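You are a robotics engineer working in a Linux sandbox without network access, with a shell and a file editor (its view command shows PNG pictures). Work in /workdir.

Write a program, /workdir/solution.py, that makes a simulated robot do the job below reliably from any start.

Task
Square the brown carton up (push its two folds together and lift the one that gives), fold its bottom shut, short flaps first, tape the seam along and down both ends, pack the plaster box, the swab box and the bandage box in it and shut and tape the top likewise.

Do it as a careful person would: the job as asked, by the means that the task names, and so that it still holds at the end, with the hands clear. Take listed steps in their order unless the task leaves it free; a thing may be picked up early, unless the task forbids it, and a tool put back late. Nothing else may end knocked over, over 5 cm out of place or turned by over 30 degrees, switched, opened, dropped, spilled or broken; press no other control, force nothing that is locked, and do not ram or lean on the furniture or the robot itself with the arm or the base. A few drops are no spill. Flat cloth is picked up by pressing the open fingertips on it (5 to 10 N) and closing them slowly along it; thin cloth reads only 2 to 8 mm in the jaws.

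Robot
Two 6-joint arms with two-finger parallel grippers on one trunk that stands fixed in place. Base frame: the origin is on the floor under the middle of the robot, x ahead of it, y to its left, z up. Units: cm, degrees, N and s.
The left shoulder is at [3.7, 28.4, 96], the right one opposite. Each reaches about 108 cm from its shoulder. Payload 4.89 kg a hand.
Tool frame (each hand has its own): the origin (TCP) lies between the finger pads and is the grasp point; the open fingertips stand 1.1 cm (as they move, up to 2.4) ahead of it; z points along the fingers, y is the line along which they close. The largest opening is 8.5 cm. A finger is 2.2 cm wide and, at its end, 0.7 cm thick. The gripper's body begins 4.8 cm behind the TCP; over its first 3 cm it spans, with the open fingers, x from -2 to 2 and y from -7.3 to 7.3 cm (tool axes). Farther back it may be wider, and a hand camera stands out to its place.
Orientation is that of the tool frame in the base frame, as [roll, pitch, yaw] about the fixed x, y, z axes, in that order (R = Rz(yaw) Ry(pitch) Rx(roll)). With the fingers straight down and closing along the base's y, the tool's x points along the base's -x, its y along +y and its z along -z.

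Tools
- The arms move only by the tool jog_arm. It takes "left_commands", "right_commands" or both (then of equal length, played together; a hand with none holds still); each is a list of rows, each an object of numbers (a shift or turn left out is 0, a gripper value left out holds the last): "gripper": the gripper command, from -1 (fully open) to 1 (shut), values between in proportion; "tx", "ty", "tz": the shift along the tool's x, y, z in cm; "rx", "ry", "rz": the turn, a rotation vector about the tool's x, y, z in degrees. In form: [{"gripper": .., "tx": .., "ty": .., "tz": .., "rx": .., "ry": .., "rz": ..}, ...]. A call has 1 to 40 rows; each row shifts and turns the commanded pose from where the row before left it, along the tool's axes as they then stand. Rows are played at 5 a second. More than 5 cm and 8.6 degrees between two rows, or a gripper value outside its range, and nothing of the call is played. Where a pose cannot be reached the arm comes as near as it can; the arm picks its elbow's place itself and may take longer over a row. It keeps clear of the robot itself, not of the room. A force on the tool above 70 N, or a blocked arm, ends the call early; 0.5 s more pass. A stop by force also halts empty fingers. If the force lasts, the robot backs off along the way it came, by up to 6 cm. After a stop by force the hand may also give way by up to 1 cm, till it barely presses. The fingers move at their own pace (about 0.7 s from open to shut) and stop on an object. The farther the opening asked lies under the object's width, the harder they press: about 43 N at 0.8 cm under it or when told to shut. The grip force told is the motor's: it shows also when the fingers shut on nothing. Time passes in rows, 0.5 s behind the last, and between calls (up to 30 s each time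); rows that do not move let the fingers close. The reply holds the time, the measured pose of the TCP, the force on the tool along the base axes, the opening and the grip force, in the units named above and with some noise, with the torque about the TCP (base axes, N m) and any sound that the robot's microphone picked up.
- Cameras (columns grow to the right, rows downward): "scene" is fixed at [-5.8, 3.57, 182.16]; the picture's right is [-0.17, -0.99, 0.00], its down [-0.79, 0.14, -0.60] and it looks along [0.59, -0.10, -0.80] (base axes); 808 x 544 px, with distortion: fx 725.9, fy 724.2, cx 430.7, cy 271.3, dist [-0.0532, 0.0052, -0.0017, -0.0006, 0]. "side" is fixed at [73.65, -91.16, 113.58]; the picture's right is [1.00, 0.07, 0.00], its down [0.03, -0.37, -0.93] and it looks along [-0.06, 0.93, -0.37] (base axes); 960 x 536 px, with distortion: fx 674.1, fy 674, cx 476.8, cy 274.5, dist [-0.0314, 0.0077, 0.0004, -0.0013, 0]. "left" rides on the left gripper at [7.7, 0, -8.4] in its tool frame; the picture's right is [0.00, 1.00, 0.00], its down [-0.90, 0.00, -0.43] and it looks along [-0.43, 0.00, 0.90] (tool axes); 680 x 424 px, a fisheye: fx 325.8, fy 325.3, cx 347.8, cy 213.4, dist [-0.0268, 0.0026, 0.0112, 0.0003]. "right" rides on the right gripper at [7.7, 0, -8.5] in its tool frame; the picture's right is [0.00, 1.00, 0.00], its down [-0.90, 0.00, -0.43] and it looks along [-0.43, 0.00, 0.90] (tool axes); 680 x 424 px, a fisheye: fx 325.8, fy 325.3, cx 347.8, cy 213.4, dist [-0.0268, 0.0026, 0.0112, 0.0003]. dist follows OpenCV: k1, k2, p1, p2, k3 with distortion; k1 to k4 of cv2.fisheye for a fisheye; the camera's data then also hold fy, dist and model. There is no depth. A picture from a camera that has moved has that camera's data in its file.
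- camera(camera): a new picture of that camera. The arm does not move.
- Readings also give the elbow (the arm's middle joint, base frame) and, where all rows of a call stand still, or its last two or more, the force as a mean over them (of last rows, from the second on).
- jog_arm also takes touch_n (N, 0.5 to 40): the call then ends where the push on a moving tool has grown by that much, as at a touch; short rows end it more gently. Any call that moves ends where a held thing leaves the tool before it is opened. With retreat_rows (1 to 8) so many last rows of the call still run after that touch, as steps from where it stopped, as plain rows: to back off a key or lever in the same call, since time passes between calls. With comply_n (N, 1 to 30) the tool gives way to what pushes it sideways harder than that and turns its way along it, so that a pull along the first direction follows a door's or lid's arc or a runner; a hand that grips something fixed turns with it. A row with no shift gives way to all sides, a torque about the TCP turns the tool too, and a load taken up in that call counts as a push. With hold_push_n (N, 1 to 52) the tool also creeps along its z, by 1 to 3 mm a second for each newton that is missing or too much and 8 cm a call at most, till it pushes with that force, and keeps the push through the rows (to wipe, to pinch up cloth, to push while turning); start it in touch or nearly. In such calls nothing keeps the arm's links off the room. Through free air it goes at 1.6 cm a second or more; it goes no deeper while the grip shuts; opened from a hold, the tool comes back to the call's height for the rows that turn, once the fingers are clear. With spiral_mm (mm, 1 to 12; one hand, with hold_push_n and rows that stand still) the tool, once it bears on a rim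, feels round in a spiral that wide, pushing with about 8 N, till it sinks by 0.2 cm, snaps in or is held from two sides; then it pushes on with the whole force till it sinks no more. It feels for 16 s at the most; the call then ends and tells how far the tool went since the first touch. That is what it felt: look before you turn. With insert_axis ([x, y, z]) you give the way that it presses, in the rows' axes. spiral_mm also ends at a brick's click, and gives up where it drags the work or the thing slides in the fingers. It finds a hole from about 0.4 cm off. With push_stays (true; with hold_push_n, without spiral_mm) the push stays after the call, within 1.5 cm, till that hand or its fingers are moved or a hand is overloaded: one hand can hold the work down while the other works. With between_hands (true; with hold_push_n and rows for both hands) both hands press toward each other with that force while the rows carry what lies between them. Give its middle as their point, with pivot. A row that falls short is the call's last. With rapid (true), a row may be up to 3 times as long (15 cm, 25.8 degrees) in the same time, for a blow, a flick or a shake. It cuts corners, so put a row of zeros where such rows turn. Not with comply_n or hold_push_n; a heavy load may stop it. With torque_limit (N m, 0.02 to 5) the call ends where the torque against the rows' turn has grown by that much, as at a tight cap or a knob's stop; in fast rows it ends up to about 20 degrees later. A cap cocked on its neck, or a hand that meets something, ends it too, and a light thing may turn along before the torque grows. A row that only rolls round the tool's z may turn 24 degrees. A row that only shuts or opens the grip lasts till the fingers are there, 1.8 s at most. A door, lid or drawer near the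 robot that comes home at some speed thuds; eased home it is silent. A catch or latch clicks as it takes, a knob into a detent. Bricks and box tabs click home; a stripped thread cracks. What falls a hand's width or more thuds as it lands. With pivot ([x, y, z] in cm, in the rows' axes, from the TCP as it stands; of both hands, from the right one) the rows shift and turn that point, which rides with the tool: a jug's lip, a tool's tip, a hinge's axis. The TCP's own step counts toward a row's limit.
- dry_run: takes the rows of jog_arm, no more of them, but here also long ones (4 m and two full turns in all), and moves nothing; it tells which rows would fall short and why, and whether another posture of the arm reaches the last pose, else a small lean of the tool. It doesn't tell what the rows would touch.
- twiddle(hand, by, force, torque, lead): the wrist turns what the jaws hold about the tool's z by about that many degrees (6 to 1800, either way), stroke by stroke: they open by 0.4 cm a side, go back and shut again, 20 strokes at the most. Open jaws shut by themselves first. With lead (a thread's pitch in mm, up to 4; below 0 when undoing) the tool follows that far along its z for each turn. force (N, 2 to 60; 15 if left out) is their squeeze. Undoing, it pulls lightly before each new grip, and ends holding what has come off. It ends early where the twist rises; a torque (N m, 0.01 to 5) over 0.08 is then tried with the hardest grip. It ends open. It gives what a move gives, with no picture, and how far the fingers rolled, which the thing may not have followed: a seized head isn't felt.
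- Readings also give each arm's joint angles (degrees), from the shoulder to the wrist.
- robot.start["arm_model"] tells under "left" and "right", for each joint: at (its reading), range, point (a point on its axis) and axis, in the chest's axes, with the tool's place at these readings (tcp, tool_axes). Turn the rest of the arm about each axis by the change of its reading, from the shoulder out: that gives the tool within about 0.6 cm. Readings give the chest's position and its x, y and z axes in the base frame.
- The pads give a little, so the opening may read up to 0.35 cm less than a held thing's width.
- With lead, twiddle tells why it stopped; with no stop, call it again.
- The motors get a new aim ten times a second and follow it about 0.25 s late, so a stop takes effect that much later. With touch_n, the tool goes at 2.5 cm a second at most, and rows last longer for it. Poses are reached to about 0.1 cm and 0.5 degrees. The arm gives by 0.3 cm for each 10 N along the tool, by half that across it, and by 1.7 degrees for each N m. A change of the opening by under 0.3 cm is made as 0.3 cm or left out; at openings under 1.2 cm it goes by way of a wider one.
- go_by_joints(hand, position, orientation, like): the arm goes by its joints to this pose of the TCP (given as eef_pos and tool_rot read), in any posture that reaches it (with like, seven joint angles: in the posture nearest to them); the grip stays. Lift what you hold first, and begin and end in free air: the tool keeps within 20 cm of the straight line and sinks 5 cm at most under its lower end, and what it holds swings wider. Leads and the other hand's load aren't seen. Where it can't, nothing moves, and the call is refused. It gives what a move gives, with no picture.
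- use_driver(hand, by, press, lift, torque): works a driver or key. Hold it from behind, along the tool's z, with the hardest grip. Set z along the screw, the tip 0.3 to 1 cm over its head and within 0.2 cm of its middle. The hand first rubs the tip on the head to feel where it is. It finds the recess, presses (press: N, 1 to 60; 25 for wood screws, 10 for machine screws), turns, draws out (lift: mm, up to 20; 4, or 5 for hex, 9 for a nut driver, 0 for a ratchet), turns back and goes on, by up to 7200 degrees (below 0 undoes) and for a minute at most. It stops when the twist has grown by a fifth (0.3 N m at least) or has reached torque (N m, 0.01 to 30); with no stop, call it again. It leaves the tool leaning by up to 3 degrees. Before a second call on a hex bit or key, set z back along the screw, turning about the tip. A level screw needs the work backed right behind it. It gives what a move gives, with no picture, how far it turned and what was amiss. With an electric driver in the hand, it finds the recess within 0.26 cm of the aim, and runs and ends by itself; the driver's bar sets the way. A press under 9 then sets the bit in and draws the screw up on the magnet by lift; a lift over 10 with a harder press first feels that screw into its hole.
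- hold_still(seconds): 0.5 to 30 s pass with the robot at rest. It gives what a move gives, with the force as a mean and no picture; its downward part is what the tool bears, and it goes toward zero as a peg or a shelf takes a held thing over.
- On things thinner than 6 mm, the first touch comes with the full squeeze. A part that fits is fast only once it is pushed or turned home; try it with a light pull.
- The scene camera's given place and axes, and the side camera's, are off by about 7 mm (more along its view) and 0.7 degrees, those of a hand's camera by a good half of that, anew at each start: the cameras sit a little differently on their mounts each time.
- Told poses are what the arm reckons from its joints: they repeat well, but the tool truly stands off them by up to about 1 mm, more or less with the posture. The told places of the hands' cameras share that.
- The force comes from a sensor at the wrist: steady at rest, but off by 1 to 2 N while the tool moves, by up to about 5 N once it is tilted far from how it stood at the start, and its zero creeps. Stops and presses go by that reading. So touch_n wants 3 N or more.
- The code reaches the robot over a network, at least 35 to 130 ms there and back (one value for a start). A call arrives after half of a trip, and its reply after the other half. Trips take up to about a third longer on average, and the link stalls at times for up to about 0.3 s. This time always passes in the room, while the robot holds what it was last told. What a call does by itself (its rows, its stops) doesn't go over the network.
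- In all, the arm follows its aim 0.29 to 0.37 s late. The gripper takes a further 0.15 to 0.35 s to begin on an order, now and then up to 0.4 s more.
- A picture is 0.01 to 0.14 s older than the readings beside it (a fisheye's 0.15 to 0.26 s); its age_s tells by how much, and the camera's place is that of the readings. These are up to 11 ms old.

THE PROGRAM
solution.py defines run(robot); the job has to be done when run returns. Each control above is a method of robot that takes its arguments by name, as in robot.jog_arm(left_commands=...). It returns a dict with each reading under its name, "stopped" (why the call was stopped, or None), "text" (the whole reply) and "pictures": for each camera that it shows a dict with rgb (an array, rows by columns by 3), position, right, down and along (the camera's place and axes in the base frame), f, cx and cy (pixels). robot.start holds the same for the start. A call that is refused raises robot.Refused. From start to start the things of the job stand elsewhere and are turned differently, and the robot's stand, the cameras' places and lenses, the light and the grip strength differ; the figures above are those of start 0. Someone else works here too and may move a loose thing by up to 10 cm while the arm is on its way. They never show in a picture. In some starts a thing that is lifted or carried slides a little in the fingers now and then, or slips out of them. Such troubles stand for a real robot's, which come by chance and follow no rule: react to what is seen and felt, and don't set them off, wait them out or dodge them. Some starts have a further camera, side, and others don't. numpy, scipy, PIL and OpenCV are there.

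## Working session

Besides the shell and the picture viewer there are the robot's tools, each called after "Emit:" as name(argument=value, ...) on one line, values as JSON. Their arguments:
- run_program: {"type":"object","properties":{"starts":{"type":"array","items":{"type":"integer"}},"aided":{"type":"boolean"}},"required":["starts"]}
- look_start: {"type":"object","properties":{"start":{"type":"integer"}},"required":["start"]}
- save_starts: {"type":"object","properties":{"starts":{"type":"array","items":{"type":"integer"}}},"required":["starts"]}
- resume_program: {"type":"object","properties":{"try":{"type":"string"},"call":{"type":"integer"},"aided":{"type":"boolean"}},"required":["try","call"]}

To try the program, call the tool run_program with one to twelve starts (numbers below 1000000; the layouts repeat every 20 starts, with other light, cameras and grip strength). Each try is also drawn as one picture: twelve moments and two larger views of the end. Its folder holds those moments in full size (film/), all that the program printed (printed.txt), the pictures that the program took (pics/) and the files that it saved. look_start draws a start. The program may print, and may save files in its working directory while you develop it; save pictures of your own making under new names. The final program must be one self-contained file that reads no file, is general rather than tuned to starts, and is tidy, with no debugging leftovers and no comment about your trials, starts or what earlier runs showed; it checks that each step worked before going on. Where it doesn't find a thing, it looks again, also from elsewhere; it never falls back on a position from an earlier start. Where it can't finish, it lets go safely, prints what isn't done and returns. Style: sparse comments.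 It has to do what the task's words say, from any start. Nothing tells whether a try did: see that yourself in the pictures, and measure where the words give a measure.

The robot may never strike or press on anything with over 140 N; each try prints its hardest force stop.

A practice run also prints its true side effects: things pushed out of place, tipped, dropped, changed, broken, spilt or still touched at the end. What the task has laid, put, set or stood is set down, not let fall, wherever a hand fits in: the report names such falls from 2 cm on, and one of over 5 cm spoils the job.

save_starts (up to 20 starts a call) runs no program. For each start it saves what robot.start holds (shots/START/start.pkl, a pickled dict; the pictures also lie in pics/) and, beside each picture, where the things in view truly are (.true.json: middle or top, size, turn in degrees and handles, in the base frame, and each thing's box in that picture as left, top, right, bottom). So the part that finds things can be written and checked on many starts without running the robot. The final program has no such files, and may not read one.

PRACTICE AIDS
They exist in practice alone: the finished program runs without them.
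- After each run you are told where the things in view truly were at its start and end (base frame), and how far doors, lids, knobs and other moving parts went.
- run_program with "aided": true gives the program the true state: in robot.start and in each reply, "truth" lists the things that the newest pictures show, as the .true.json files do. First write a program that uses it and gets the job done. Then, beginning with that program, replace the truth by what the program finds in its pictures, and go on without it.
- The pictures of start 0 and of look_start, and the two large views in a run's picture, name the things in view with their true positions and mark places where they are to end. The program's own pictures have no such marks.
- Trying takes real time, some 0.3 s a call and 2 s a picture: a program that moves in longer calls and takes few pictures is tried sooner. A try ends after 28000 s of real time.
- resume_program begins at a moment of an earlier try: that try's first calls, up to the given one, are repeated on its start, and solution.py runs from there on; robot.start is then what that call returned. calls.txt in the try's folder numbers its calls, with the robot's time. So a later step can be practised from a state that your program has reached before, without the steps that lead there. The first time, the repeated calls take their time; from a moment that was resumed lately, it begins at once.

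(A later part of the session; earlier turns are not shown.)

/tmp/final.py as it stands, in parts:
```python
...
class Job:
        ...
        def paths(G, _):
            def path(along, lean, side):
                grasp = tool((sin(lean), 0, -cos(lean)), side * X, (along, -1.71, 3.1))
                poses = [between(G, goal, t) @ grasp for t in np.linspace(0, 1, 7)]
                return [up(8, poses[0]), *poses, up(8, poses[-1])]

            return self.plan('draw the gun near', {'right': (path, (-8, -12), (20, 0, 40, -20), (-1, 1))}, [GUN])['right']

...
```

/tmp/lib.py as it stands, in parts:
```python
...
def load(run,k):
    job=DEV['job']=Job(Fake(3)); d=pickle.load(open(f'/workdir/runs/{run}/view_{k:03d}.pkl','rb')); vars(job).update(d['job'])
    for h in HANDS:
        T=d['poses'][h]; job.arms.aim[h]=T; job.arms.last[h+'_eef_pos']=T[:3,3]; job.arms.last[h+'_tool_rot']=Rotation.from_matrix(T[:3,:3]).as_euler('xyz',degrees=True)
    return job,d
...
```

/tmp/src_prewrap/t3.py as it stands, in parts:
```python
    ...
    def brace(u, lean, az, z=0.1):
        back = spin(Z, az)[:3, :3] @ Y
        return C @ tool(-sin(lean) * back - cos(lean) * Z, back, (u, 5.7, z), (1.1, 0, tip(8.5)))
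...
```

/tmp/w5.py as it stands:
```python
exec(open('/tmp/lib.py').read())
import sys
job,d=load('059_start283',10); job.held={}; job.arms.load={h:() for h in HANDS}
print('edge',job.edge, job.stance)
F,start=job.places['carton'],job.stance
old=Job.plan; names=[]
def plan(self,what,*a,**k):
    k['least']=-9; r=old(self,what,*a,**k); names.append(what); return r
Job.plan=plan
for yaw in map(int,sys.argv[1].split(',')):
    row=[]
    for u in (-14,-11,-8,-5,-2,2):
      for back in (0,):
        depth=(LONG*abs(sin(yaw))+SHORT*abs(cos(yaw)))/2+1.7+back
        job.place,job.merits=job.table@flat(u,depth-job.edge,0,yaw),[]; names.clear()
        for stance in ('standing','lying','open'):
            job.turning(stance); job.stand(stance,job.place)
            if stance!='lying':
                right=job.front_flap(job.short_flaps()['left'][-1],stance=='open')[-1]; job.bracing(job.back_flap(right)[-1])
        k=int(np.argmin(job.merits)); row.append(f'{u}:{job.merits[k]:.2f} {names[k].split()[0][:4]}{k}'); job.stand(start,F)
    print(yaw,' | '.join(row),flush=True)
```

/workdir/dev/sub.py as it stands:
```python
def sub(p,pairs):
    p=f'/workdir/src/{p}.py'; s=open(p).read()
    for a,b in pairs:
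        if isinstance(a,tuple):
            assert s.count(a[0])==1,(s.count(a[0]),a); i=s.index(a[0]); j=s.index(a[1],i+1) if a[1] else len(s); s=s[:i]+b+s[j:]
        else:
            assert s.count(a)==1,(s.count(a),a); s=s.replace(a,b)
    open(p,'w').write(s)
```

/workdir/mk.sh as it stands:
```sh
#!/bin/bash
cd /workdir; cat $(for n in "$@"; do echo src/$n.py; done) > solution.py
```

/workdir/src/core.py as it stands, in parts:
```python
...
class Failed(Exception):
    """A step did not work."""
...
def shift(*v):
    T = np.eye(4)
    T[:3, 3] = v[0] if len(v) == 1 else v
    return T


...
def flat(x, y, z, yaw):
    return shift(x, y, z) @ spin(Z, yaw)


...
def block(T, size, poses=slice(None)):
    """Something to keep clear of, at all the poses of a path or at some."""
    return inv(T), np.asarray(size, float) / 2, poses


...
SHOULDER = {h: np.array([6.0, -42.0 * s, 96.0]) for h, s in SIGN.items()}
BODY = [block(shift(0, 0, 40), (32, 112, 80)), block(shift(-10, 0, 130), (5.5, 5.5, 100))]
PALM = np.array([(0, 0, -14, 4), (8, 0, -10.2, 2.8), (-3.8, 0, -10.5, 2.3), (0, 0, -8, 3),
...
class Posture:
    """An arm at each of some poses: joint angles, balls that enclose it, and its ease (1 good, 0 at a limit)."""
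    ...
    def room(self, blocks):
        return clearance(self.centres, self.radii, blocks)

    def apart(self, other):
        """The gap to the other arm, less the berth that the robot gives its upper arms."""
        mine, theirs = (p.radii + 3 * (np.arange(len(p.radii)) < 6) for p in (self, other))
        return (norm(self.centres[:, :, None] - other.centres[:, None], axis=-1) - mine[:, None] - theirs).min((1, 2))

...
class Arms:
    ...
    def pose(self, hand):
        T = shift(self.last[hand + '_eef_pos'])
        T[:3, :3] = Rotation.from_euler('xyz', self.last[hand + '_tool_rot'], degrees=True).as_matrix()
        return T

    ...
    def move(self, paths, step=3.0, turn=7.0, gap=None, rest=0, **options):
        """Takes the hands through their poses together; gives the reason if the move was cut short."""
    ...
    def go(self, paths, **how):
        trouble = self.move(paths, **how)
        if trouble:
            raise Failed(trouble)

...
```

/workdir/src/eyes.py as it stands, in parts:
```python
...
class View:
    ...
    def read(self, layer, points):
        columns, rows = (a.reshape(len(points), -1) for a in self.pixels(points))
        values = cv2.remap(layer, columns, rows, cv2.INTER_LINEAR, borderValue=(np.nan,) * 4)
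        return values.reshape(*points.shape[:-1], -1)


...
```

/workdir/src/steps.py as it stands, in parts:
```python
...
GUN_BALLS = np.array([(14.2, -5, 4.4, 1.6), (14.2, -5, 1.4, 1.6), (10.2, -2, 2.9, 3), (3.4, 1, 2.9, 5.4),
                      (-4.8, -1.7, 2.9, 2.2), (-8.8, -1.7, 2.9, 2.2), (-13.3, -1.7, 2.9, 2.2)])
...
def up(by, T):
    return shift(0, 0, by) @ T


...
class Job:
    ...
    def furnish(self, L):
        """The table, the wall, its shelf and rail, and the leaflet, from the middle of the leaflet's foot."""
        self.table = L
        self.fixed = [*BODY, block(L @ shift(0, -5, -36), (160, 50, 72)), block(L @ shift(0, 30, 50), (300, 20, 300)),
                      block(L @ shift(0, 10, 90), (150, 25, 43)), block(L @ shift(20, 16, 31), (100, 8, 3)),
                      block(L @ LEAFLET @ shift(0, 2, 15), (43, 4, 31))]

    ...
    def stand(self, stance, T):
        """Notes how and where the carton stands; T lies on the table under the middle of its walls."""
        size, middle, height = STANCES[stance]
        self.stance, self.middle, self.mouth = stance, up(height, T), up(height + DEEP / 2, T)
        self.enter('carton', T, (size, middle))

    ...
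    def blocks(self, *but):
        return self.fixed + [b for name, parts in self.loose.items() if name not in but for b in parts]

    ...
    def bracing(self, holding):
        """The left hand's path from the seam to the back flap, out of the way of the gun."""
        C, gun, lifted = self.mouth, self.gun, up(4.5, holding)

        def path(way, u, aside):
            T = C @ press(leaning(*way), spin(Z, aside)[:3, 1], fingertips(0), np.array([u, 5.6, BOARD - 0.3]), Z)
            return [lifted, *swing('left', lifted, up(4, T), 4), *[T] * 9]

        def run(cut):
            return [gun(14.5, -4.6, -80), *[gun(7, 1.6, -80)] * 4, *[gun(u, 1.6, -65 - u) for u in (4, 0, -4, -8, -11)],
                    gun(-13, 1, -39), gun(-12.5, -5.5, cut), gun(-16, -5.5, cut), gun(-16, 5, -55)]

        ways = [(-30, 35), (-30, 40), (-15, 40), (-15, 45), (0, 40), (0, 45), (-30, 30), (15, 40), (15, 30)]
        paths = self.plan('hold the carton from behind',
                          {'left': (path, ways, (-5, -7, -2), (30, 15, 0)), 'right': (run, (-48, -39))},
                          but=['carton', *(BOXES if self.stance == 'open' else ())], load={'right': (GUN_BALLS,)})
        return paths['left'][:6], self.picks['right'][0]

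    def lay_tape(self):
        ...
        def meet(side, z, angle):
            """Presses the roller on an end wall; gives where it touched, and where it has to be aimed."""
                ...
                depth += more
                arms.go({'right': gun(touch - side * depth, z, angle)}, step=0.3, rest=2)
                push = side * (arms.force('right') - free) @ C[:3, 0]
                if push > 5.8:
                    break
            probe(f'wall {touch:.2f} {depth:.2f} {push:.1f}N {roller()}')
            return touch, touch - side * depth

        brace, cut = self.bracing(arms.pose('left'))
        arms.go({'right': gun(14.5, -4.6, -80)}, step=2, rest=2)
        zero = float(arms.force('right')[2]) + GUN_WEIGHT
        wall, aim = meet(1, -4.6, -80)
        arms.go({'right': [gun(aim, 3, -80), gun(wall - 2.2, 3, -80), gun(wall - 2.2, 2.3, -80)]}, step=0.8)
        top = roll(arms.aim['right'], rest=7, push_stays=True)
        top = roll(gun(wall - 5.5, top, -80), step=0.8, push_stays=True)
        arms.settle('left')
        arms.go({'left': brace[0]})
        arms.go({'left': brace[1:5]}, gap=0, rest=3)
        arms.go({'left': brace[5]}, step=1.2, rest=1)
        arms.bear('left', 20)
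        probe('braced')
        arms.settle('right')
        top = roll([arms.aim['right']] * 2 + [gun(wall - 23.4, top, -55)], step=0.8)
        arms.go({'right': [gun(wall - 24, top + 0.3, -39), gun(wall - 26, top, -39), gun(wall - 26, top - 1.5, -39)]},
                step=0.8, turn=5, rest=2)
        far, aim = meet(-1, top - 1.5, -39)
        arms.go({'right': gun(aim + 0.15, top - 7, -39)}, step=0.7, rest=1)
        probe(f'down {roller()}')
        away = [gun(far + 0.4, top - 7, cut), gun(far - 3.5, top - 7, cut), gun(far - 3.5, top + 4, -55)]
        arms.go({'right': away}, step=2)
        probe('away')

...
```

```bash
cd /workdir && cat > /tmp/e.py <<'E'
exec(open('dev/sub.py').read())
sub('steps',[('''"""The left hand's path from the seam to the back flap, out of the way of the gun."""
        C, gun, lifted = self.mouth, self.gun, up(4.5, holding)
''','''"""The left hand's path from the seam to the back flap, and the gun's angles at the left end and at the cut."""
        C, gun, lifted = self.mouth, self.gun, up(4.5, holding)
        down = -39 if Posture('right', [gun(-13.6, 1, -39)]).room(BODY)[0] > 2 else -43
'''),
("gun(-13, 1, -39), gun(-12.5, -5.5, cut)","gun(-13.6, 1, down), gun(-12.5, -5.5, cut)"),
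("'right': (run, (-48, -39))}","'right': (run, (-48, down))}"),
("return paths['left'][:6], self.picks['right'][0]","return paths['left'][:6], down, self.picks['right'][0]"),
("brace, cut = self.bracing","brace, down, cut = self.bracing"),
("[gun(wall - 24, top + 0.3, -39), gun(wall - 26, top, -39), gun(wall - 26, top - 1.5, -39)]","[gun(wall - 24, top + 0.3, down), gun(wall - 26, top, down), gun(wall - 26, top - 1.5, down)]"),
("meet(-1, top - 1.5, -39)","meet(-1, top - 1.5, down)"),
("gun(aim + 0.15, top - 7, -39)","gun(aim + 0.15, top - 7, down)")])
sub('core',[("block(shift(-10, 0, 130), (5.5, 5.5, 100))","block(shift(-10, 0, 130), (6.5, 6.5, 100))")])
E
python3 /tmp/e.py; sed -i 's/for u in (-14,-11,-8,-5,-2,2)/for u in (-14,-11,-8,-5)/' /tmp/w5.py; (python3 /tmp/w5.py 42,45 > /tmp/o1 &) ; python3 /tmp/w5.py 48,51 ; sleep 2; cat /tmp/o1
```

```text
edge 29.4 tube
48 -14:0.10 hold4 | -11:0.18 turn6 | -8:0.18 turn6 | -5:0.06 hold4
51 -14:0.16 turn6 | -11:0.09 turn6 | -8:-0.04 turn6 | -5:-0.06 turn6
edge 29.4 tube
42 -14:-0.56 hold4 | -11:-0.44 hold4 | -8:-0.30 hold4 | -5:-0.14 hold4
45 -14:-0.23 hold4 | -11:-0.10 hold4 | -8:0.03 hold4 | -5:0.10 hold4
```

```bash
cd /workdir && cat > /tmp/w6.py <<'E'
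exec(open('/tmp/lib.py').read())
job,d=load('059_start283',19); job.furnish(job.table); job.held={}
hold=inv(job.mouth)@job.arms.pose('left')
for u,yaw in ((-8,45),(-8,48),(-11,48),(-8,51)):
    job.stand('capped',job.table@flat(u,-14.5,0,yaw)); print(u,yaw,end=' ')
    try: brace,down,cut=job.bracing(job.mouth@hold)
    except NoWay: print('noway'); continue
    print(round(job.merits[-1],2),job.picks,down)
    g=job.gun; run=[g(14.5,-4.6,-80),g(7,1.6,-80),*[g(u,1.6,-65-u) for u in (4,0,-4,-8,-11)],g(-13.6,1,down),g(-12.5,-5.5,down),g(-12.5,-5.5,cut),g(-16,-5.5,cut),g(-16,5,-55)]
    P=Posture('right',run,(GUN_BALLS,)); print('  ease',np.minimum(P.ease,9).round(1),'\n  room',P.room(job.blocks('carton')).round(1),'\n  apart',P.apart(Posture('left',[brace[5]]*len(run))).round(1),' roll',P.q[-5:,5].round())
E
python3 /tmp/w6.py
```

```text
-8 45 0.05 {'left': ((-30, 40), -5, 30), 'right': (-48,)} -43
  ease [1.  0.6 0.4 0.5 0.7 1.2 0.8 0.6 0.7 0.6 0.1 0.1] 
  room [ 7.2 13.3 16.7 17.1 17.1 12.5  8.1  1.1  1.9  3.9  1.2  4.1] 
  apart [19.2 13.7 10.   6.3  3.6  2.5  3.   3.1  1.6  1.2  2.6  4. ]  roll [168. 167. 168. 173. 173.]
-8 48 0.25 {'left': ((-15, 40), -5, 30), 'right': (-48,)} -43
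  ease [1.2 0.7 0.3 0.4 0.6 1.  1.1 0.9 1.1 1.  0.4 0.4] 
  room [ 6.8 12.9 16.6 17.1 17.1 13.3  8.7  0.8  1.8  4.1  0.8  4.4] 
  apart [17.6 11.9  7.8  4.8  3.2  2.7  2.4  3.7  3.3  2.7  4.5  4.9]  roll [165. 163. 164. 170. 170.]
-11 48 0.18 {'left': ((-30, 40), -5, 15), 'right': (-48,)} -43
  ease [1.2 0.8 0.6 0.7 0.9 1.3 0.9 0.8 0.9 0.8 0.3 0.2] 
  room [ 6.8 12.9 16.6 17.1 17.1 11.8  7.4  0.5  1.3  3.2  0.6  3.4] 
  apart [18.5 12.4  8.8  6.4  3.7  2.   2.2  4.3  2.5  2.3  3.4  4.9]  roll [166. 165. 166. 171. 172.]
-8 51 0.28 {'left': ((-15, 40), -5, 30), 'right': (-48,)} -43
  ease [1.3 0.7 0.3 0.3 0.4 0.8 1.1 1.2 1.4 1.3 0.7 0.7] 
  room [ 6.4 12.5 16.6 17.1 17.1 14.3  9.6  1.4  2.5  4.9  1.4  5.2] 
  apart [17.6 11.9  7.8  4.8  3.2  2.7  2.4  3.7  3.3  2.7  4.5  4.9]  roll [162. 160. 161. 167. 167.]
```

```bash
cd /workdir && cat > /tmp/e.py <<'E'
exec(open('dev/sub.py').read())
sub('steps',[("[0] > 2 else -43","[0] > 2 else -44"),
(("        arms.go({'right': [gun(wall - 24, top + 0.3, down)","        far, aim = meet(-1"),"""        corner = (wall - 24, top + 0.3), (wall - 26, top), (wall - 26, top - 1.5)
        while arms.move({'right': [gun(u, z, down) for u, z in corner]}, step=0.8, turn=5, rest=2):
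            down, corner = down - 2, corner[1:] if len(corner) > 2 else corner
            if down < -48:
                raise Failed('the gun does not get round the corner')
""")])
E
python3 /tmp/e.py; grep -n "corner = (wall" -B2 -A12 src/steps.py
```

```text
890-        arms.settle('right')
891-        top = roll([arms.aim['right']] * 2 + [gun(wall - 23.4, top, -55)], step=0.8)
892:        corner = (wall - 24, top + 0.3), (wall - 26, top), (wall - 26, top - 1.5)
893-        while arms.move({'right': [gun(u, z, down) for u, z in corner]}, step=0.8, turn=5, rest=2):
894-            down, corner = down - 2, corner[1:] if len(corner) > 2 else corner
895-            if down < -48:
896-                raise Failed('the gun does not get round the corner')
897-        far, aim = meet(-1, top - 1.5, down)
898-        arms.go({'right': gun(aim + 0.15, top - 7, down)}, step=0.7, rest=1)
899-        probe(f'down {roller()}')
900-        away = [gun(far + 0.4, top - 7, cut), gun(far - 3.5, top - 7, cut), gun(far - 3.5, top + 4, -55)]
901-        arms.go({'right': away}, step=2)
902-        probe('away')
903-
904-    # ------------------------------------------------------------ packing
```

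```bash
cd /workdir && cat > /tmp/e.py <<'E'
exec(open('dev/sub.py').read())
sub('steps',[(("        while arms.move({'right': [gun(u, z, down)","        far, aim = meet(-1"),"""        for down in range(down, -49, -2):
            trouble = arms.move({'right': [gun(u, z, down) for u, z in corner]}, step=0.8, turn=5, rest=2)
            if trouble != 'out of reach':
                break
        if trouble:
            raise Failed(trouble)
"""),("        away = [gun(far + 0.4","        cut = min(cut, down)\n        away = [gun(far + 0.4")])
E
python3 /tmp/e.py; grep -A14 DROPPED runs/059_start288/log.txt | cut -c1-140;  python3 - <<'E'
import re,glob
import numpy as np
for f in sorted(glob.glob('/workdir/runs/059_start*/log.txt')):
    t=open(f).read(); T=[np.array(m.split(),float) for m in re.findall(r'TAPE \[(.*?)\]',t,re.S)]
    print(f[-11:-8],[f'{np.nanmin(a):.2f}/{np.isnan(a).sum()}' for a in T][:6], 'held',re.findall(r'HELD (\S+ \S+)',t)[:2], 'far N',re.findall(r'wall -\S+ \S+ (\S+)N',t)[:2])
E
```

```text
[DROPPED] t=613.9 stopped in row 16 (right hand): the held thing left the tool; the commanded pose is now the measured one  | l [-5.64  6.43
[tape gun down] t=613.9 stopped in row 16 (right hand): the held thing left the tool; the commanded pose is now the measured one  | l [-5.64
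SEE #46 red tape gun at [18.7 -6.7] -28  1.0 
plan take the gun -0.27 {'right': (8,), 'left': None}
plan shift the gun 0.63 {'right': ((0, 0), -7, 0, -1), 'left': None}
[gun lifted] t=638.3   | l [-5.65  6.44 12.37] F [ 0.7 -0.9 20.2] g 0.0 | r [18.6  15.92  5.87] F [ 0.3  0.5 -4.7] g 2.21
[gun shifted] t=645.2 stopped in row 3 (right hand): the force on the tool changed by as much as was asked; the commanded pose now lies on t
SEE #47 red tape gun at [ 31.1 -10.1] 81  1.0 
SEE #48 red tape gun at [ 31.  -10.4] 81  1.0 
[gun] t=669.8   | l [-5.66  6.42 12.36] F [ 0.  -0.6 20.8] g 0.0 | r [39.69  7.18  7.74] F [ 0.9  1.  -6.1] g 2.21
[tape gun down] t=676.9 stopped in row 8 (right hand): the force on the tool changed by as much as was asked; the commanded pose now lies on
SEE #50 carton at [ -7.7 -19.8] -3  [('shut', 0.55)] shut 90 
TAPE [0.42 0.39 0.38 0.41 0.44 0.41 0.42 0.41 0.41 0.42 0.41 0.42 0.42 0.42 0.42 0.42 0.42 0.42 0.42 0.42 0.42 0.43 0.43 0.43 0.43 0.42 0.43
280 ['0.36/0', '0.37/0'] held ['0.1 0.69', '0.4 0.68'] far N ['6.8', '5.9']
281 ['0.36/0', '0.36/0'] held ['0.8 0.5', '1.2 0.55'] far N ['8.3', '8.5']
283 ['0.02/5', '0.03/1', '0.02/5', '0.03/0', '0.01/5', '0.01/2'] held ['2.9 0.7', '1.8 0.62'] far N []
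285 ['0.36/0', '0.36/0'] held ['-0.4 0.67', '0.2 0.66'] far N ['7.7', '8.4']
287 ['0.36/0', '0.36/0'] held ['1.2 0.63', '0.8 0.56'] far N ['6.9', '7.1']
288 ['0.38/0', '0.36/0'] held ['0.7 0.68', '0.8 0.68'] far N ['9.1', '7.8']
289 ['0.34/0', '0.37/0'] held ['0.7 0.55', '1.1 0.49'] far N ['9.1', '7.9']
291 ['0.36/0', '0.37/0'] held ['3.9 0.64', '4.1 0.68'] far N ['8.7', '7.9']
292 ['0.37/0', '0.36/0'] held ['0.3 0.67', '-0.5 0.69'] far N ['7.5', '9.0']
293 ['0.36/0', '0.37/0'] held ['2.6 0.6', '4.1 0.64'] far N ['8.2', '8.3']
294 ['0.34/0', '0.33/0'] held ['2.9 0.73', '3.2 0.7'] far N ['7.4', '6.9']
299 ['0.36/0', '0.37/0'] held ['3.7 0.59', '3.7 0.51'] far N ['6.8', '6.5']
```

```bash
cd /workdir && tail -12 runs/059_start283/log.txt | cut -c1-190; ./mk.sh core eyes steps dev t1; python3 dev/sim.py 3 | cut -c1-130
```

```text
[braced] t=697.8   | l [-2.64  6.26 19.83] F [-1.3  1.8 18.9] g 0.0 | r [ 7.18  0.05 37.87] F [ 2.4 -0.2  6. ] g 2.21
[rolled [-10.39   0.07   1.43]] t=705.8  rip rip rip rip rip | l [-2.64  6.28 19.82] F [-1.1  0.5 18.9] g 0.0 | r [-18.77   0.04  35.8 ] F [ 4.2 -0.3  4.7] g 2.23
[TROUBLE out of reach] t=708.9   | l [-2.64  6.29 19.83] F [-1.5  0.4 19.4] g 0.0 | r [-25.94   0.08  32.54] F [ 3.2 -0.2 -6.1] g 2.21
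[tape gun down] t=725.7 stopped in row 8 (right hand): the force on the tool changed by as much as was asked; the commanded pose now lies on the row's line, as far along as the tool got snap
SEE #57 carton at [ -8.7 -16. ] 20  [('capped', 0.27)] capped 90 
SEE #59 carton at [13.2 -9.7] 18  [('capped', 0.6)] capped 90 
TAPE [-0.01  0.01  0.01 -0.    0.02  0.42  0.42  0.41  0.42  0.41  0.41  0.42  0.42  0.41  0.41  0.41  0.41  0.41  0.41  0.41  0.4   0.39  0.4   0.4   0.4   0.38  0.39  0.39  0.39  0.36  0.3
   nan   nan   nan   nan]
SEE #61 carton at [13.2 -9.7] 17  [('capped', 0.57)] capped 90 
TAPE [0.01 0.01 0.01 0.01 0.02 0.42 0.42 0.41 0.42 0.42 0.41 0.42 0.42 0.41 0.42 0.42 0.42 0.41 0.41 0.42 0.41 0.41 0.42 0.41 0.41 0.41 0.42 0.42 0.41 0.41 0.41 0.41 0.45 0.42 0.43 0.41 0.41
[failed] t=749.1   | l [-25.16   8.61  33.85] F [ 0.9  1.2 -0.8] g 8.52 | r [25.51 -7.52 33.86] F [-1.8 -1.  -0.4] g 8.52
FAILED
3 rows 2170 ease 1.28 0.25 room 0.9 0.9 apart 3.6 | ROOM [ 6.4 -2.1] 0.46 | ROOM None 0.66 | PLACE 0.16 [ -8.  -14.4] 48 | route -
```

Emit:
run_program(starts=[303,323,343])

```text
start 303: the program ran to its end; ended at 677 s after 243 calls; force stops 0; side effects: none; picture: runs/060_start303/film.png
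truly, at the start (base frame, cm): brown carton middle [40.9, -14.1, 72.2], turned -99.0 degrees; plaster box middle [31.5, 13.5, 73.6], turned -103.0 degrees; brown carton inside top [36.8, -13.4, 79.8], turned -99.0 degrees; swab box middle [41.6, 7.5, 73.9], turned -87.0 degrees; bandage box middle [52.6, 12.3, 73.8], turned 164.0 degrees; carton leaflet middle [64.5, -23.2, 85.3], turned -90.0 degrees; brown carton back top flap middle [47.2, -30.2, 73.1], turned to 0.0 degrees (shut 90.0, open 0.0); brown carton right top flap middle [46.2, -33.6, 72.4], turned to -0.0 degrees (shut 90.0, open 0.0); brown carton back wall middle [38.6, -28.9, 73.1], turned to 178.0 degrees (shut 90.0, open 0.0); brown carton right wall middle [38.1, -32.4, 72.4], turned to 2.0 degrees (shut 90.0, open 0.0); brown carton front top flap middle [49.5, -15.4, 72.2], turned to 0.0 degrees (shut 90.0, open 0.0); red tape gun middle [50.3, -56.7, 74.9], turned -9.0 degrees; brown carton left top flap middle [49.6, -11.9, 72.8], turned to 0.0 degrees (shut 90.0, open 0.0); brown carton back bottom flap middle [30.1, -27.6, 73.1], turned to 0.0 degrees (shut 90.0, open 0.0); brown carton right bottom flap middle [29.9, -31.1, 72.4], turned to -0.0 degrees (shut 90.0, open 0.0); brown carton left wall middle [41.5, -10.6, 72.8], turned to 2.0 degrees (shut 90.0, open 0.0)
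truly, at the end (base frame, cm): brown carton middle [46.3, -10.0, 77.0], turned -41.0 degrees; plaster box middle [45.2, -19.4, 74.3], turned 139.0 degrees; brown carton inside top [41.2, -15.7, 72.8], turned -41.0 degrees; swab box middle [37.7, -12.8, 74.6], turned 139.0 degrees; bandage box middle [44.6, -18.6, 77.7], turned 139.0 degrees; brown carton left top flap middle [35.7, -10.9, 81.4], turned to 90.0 degrees (shut 90.0, open 0.0); brown carton right top flap middle [46.8, -20.6, 81.4], turned to 90.0 degrees (shut 90.0, open 0.0); brown carton front top flap middle [43.8, -12.8, 81.8], turned to 90.3 degrees (shut 90.0, open 0.0); brown carton back top flap middle [38.7, -18.6, 81.8], turned to 90.1 degrees (shut 90.0, open 0.0); brown carton left wall middle [32.8, -8.3, 77.0], turned to 90.1 degrees (shut 90.0, open 0.0); brown carton right wall middle [49.6, -23.1, 77.0], turned to 90.1 degrees (shut 90.0, open 0.0); brown carton back wall middle [36.1, -21.5, 77.0], turned to 89.9 degrees (shut 90.0, open 0.0); red tape gun middle [52.7, -57.6, 74.9], turned -8.0 degrees; brown carton left bottom flap middle [35.7, -10.9, 72.5], turned to 89.7 degrees (shut 90.0, open 0.0); carton leaflet middle [64.5, -23.2, 85.3], turned -90.0 degrees; brown carton right bottom flap middle [46.8, -20.6, 72.5], turned to 89.7 degrees (shut 90.0, open 0.0)
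truly, parts that move: brown carton back top flap turns from 90 (shut) to 0 (open) degrees: 0 at the start, -37.4 to 90.7 on the way, 90.1 at the end; brown carton right top flap turns from 90 (shut) to 0 (open) degrees: -0 at the start, -0 to 96.1 on the way, 90 at the end; brown carton back wall turns from 90 (shut) to 0 (open) degrees: 178 at the start, 45.5 to 178 on the way, 89.9 at the end; brown carton right wall turns from 90 (shut) to 0 (open) degrees: 2 at the start, 2 to 134.5 on the way, 90.1 at the end; brown carton front top flap turns from 90 (shut) to 0 (open) degrees: 0 at the start, -37.6 to 90.3 on the way, 90.3 at the end; brown carton left top flap turns from 90 (shut) to 0 (open) degrees: 0 at the start, 0 to 97.5 on the way, 90 at the end; brown carton back bottom flap turns from 90 (shut) to 0 (open) degrees: 0 at the start, -1.5 to 90.3 on the way, 90 at the end; brown carton right bottom flap turns from 90 (shut) to 0 (open) degrees: -0 at the start, -0 to 93 on the way, 89.7 at the end
The carton is packed, and taped at both ends.
677.2 shut

start 323: the program ran to its end; ended at 744 s after 276 calls; force stops 0; side effects: none; picture: runs/060_start323/film.png
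truly, at the start (base frame, cm): brown carton middle [40.9, -14.1, 72.2], turned -99.0 degrees; plaster box middle [31.5, 13.5, 73.6], turned -103.0 degrees; brown carton inside top [36.8, -13.4, 79.8], turned -99.0 degrees; swab box middle [41.6, 7.4, 73.9], turned -87.0 degrees; bandage box middle [52.6, 12.3, 73.8], turned 164.0 degrees; carton leaflet middle [64.5, -23.2, 85.3], turned -90.0 degrees; brown carton back top flap middle [47.1, -30.2, 73.1], turned to 0.0 degrees (shut 90.0, open 0.0); brown carton right top flap middle [46.2, -33.6, 72.4], turned to -0.0 degrees (shut 90.0, open 0.0); red tape gun middle [50.3, -56.7, 74.9], turned -9.0 degrees; brown carton front top flap middle [49.5, -15.4, 72.2], turned to 0.0 degrees (shut 90.0, open 0.0); brown carton left top flap middle [49.6, -11.9, 72.8], turned to 0.0 degrees (shut 90.0, open 0.0); brown carton back wall middle [38.6, -28.9, 73.1], turned to 178.0 degrees (shut 90.0, open 0.0); brown carton right wall middle [38.1, -32.4, 72.4], turned to 2.0 degrees (shut 90.0, open 0.0); brown carton left wall middle [41.5, -10.6, 72.8], turned to 2.0 degrees (shut 90.0, open 0.0)
truly, at the end (base frame, cm): brown carton middle [47.1, -9.0, 77.0], turned -42.0 degrees; plaster box middle [45.6, -18.2, 74.3], turned 138.0 degrees; brown carton inside top [42.0, -14.7, 72.8], turned -42.0 degrees; swab box middle [38.4, -11.4, 74.6], turned 137.0 degrees; bandage box middle [45.3, -17.5, 77.7], turned 138.0 degrees; brown carton right top flap middle [47.4, -19.6, 81.4], turned to 90.0 degrees (shut 90.0, open 0.0); brown carton left top flap middle [36.5, -9.7, 81.4], turned to 90.0 degrees (shut 90.0, open 0.0); brown carton front top flap middle [44.5, -11.8, 81.8], turned to 90.3 degrees (shut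 90.0, open 0.0); brown carton back top flap middle [39.3, -17.5, 81.8], turned to 90.0 degrees (shut 90.0, open 0.0); brown carton right wall middle [50.2, -22.2, 77.0], turned to 90.1 degrees (shut 90.0, open 0.0); brown carton left wall middle [33.6, -7.2, 77.0], turned to 90.1 degrees (shut 90.0, open 0.0); brown carton back wall middle [36.8, -20.4, 77.0], turned to 89.9 degrees (shut 90.0, open 0.0); red tape gun middle [53.4, -57.3, 74.9], turned -1.0 degrees; carton leaflet middle [64.9, -23.2, 85.3], turned -91.0 degrees; brown carton right bottom flap middle [47.4, -19.6, 72.5], turned to 89.7 degrees (shut 90.0, open 0.0); brown carton left bottom flap middle [36.5, -9.7, 72.5], turned to 89.7 degrees (shut 90.0, open 0.0)
truly, parts that move: brown carton back top flap turns from 90 (shut) to 0 (open) degrees: 0 at the start, -41.3 to 90.7 on the way, 90 at the end; brown carton right top flap turns from 90 (shut) to 0 (open) degrees: -0 at the start, -0 to 96.2 on the way, 90 at the end; brown carton front top flap turns from 90 (shut) to 0 (open) degrees: 0 at the start, -33.5 to 90.3 on the way, 90.3 at the end; brown carton left top flap turns from 90 (shut) to 0 (open) degrees: 0 at the start, 0 to 97.4 on the way, 90 at the end; brown carton back wall turns from 90 (shut) to 0 (open) degrees: 178 at the start, 45.2 to 178 on the way, 89.9 at the end; brown carton right wall turns from 90 (shut) to 0 (open) degrees: 2 at the start, 2 to 134.8 on the way, 90.1 at the end; brown carton left wall turns from 90 (shut) to 0 (open) degrees: 2 at the start, 2 to 134.8 on the way, 90.1 at the end; brown carton left bottom flap turns from 90 (shut) to 0 (open) degrees: 0 at the start, 0 to 99.7 on the way, 89.7 at the end
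The carton is packed, and taped at both ends.
743.4 shut

start 343: the program ran to its end; ended at 674 s after 242 calls; force stops 0; side effects: none; picture: runs/060_start343/film.png
truly, at the start (base frame, cm): brown carton middle [40.9, -14.1, 72.2], turned -99.0 degrees; plaster box middle [31.5, 13.5, 73.6], turned -103.0 degrees; brown carton inside top [36.8, -13.4, 79.8], turned -99.0 degrees; swab box middle [41.6, 7.4, 73.9], turned -87.0 degrees; bandage box middle [52.6, 12.3, 73.8], turned 164.0 degrees; carton leaflet middle [64.5, -23.2, 85.3], turned -90.0 degrees; brown carton back top flap middle [47.1, -30.2, 73.1], turned to 0.0 degrees (shut 90.0, open 0.0); brown carton front top flap middle [49.5, -15.4, 72.2], turned to 0.0 degrees (shut 90.0, open 0.0); brown carton left top flap middle [49.6, -11.9, 72.8], turned to 0.0 degrees (shut 90.0, open 0.0); brown carton right top flap middle [46.2, -33.6, 72.4], turned to -0.0 degrees (shut 90.0, open 0.0); brown carton back wall middle [38.6, -28.9, 73.1], turned to 178.0 degrees (shut 90.0, open 0.0); brown carton left wall middle [41.5, -10.6, 72.8], turned to 2.0 degrees (shut 90.0, open 0.0); brown carton right wall middle [38.1, -32.4, 72.4], turned to 2.0 degrees (shut 90.0, open 0.0); brown carton back bottom flap middle [30.1, -27.6, 73.1], turned to 0.0 degrees (shut 90.0, open 0.0); brown carton front bottom flap middle [32.4, -12.8, 72.2], turned to 0.0 degrees (shut 90.0, open 0.0); brown carton left bottom flap middle [33.3, -9.4, 72.8], turned to 0.0 degrees (shut 90.0, open 0.0)
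truly, at the end (base frame, cm): brown carton middle [47.5, -9.9, 77.0], turned -44.0 degrees; plaster box middle [45.9, -19.2, 74.3], turned 136.0 degrees; brown carton inside top [42.2, -15.4, 72.8], turned -44.0 degrees; swab box middle [38.6, -12.0, 74.6], turned 136.0 degrees; bandage box middle [45.7, -18.8, 77.7], turned 136.0 degrees; brown carton right top flap middle [47.5, -20.5, 81.4], turned to 90.0 degrees (shut 90.0, open 0.0); brown carton left top flap middle [36.8, -10.3, 81.4], turned to 90.0 degrees (shut 90.0, open 0.0); brown carton front top flap middle [44.8, -12.6, 81.8], turned to 90.3 degrees (shut 90.0, open 0.0); brown carton back top flap middle [39.5, -18.2, 81.8], turned to 90.1 degrees (shut 90.0, open 0.0); brown carton right wall middle [50.2, -23.2, 77.0], turned to 90.0 degrees (shut 90.0, open 0.0); brown carton left wall middle [34.1, -7.7, 77.0], turned to 90.0 degrees (shut 90.0, open 0.0); brown carton back wall middle [36.8, -21.0, 77.0], turned to 90.0 degrees (shut 90.0, open 0.0); red tape gun middle [52.9, -57.5, 74.9], turned -10.0 degrees; carton leaflet middle [65.1, -23.2, 85.3], turned -91.0 degrees; brown carton right bottom flap middle [47.5, -20.5, 72.5], turned to 89.7 degrees (shut 90.0, open 0.0); brown carton left bottom flap middle [36.8, -10.3, 72.5], turned to 89.7 degrees (shut 90.0, open 0.0)
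truly, parts that move: brown carton back top flap turns from 90 (shut) to 0 (open) degrees: 0 at the start, -38.5 to 90.7 on the way, 90.1 at the end; brown carton front top flap turns from 90 (shut) to 0 (open) degrees: 0 at the start, -36.2 to 90.3 on the way, 90.3 at the end; brown carton left top flap turns from 90 (shut) to 0 (open) degrees: 0 at the start, 0 to 97.6 on the way, 90 at the end; brown carton right top flap turns from 90 (shut) to 0 (open) degrees: -0 at the start, -0 to 96 on the way, 90 at the end; brown carton back wall turns from 90 (shut) to 0 (open) degrees: 178 at the start, 45.5 to 178 on the way, 90 at the end; brown carton left wall turns from 90 (shut) to 0 (open) degrees: 2 at the start, 2 to 134.5 on the way, 90 at the end; brown carton right wall turns from 90 (shut) to 0 (open) degrees: 2 at the start, 2 to 134.5 on the way, 90 at the end; brown carton back bottom flap turns from 90 (shut) to 0 (open) degrees: 0 at the start, -2.8 to 90.3 on the way, 90 at the end
The carton is packed, and taped at both ends.
673.4 shut
```

```bash
cd /workdir; cat > dev/scan.py <<'E'
import re,glob,sys
import numpy as np
for f in sorted(glob.glob(f'/workdir/runs/{sys.argv[1]}_start*/log.txt')):
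    t=open(f).read(); T=[np.array(m.split(),float) for m in re.findall(r'TAPE \[(.*?)\]',t,re.S)]
    print(f.split('/')[-2],[f'{np.nanmin(a):.2f}/{np.isnan(a).sum()}' for a in T][:6],'far N',re.findall(r'wall -\S+ \S+ (\S+)N',t)[:3],re.findall(r'PLACE.*',t),re.findall(r'(?:TROUBLE|DROPPED)[^\]]{0,70}\] t=\d+',t))
E
python3 dev/scan.py 060; grep -E "^\[(down|away|wall -)" runs/060_start3*/log.txt | cut -c14-100 | head -6
```

```text
060_start303 ['0.39/5', '0.40/5', '0.41/5', '0.41/5'] far N ['6.3', '6.7'] ['PLACE 0.03 [ -8.  -14.7] 48'] []
060_start323 ['-0.11/8', '-0.07/5', '0.37/5', '0.37/5', '0.40/5', '0.40/5'] far N ['8.3', '8.4'] ['PLACE 0.09 [ -8.  -14.5] 48'] ['TROUBLE no way for the arms to hold the carton from behind] t=230']
060_start343 ['0.40/5', '0.34/4', '0.40/5', '0.41/5'] far N ['7.9', '9.6'] ['PLACE 0.09 [ -8.  -14.5] 48'] []
t303/log.txt:[wall -12.70 1.25 6.3N [-12.13   0.12  -0.45]] t=274.6  rip | l [-5.84  6.
t303/log.txt:[down [-11.91   0.19  -5.74]] t=277.1  rip snap rip snap | l [-5.74  6.33 
t303/log.txt:[away] t=279.9   | l [-5.74  6.34 19.74] F [ 1.8 -1.2 21.4] g 0.0 | r [-24
t303/log.txt:[wall -12.37 1.25 6.7N [-11.63   0.11  -0.76]] t=640.9  rip | l [-5.55  6.
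t303/log.txt:[down [-11.46   0.23  -6.05]] t=643.5  rip snap rip snap | l [-5.41  6.49 
t303/log.txt:[away] t=646.2   | l [-5.42  6.49 12.39] F [ 4.  -0.8 19.4] g 0.0 | r [-23
```

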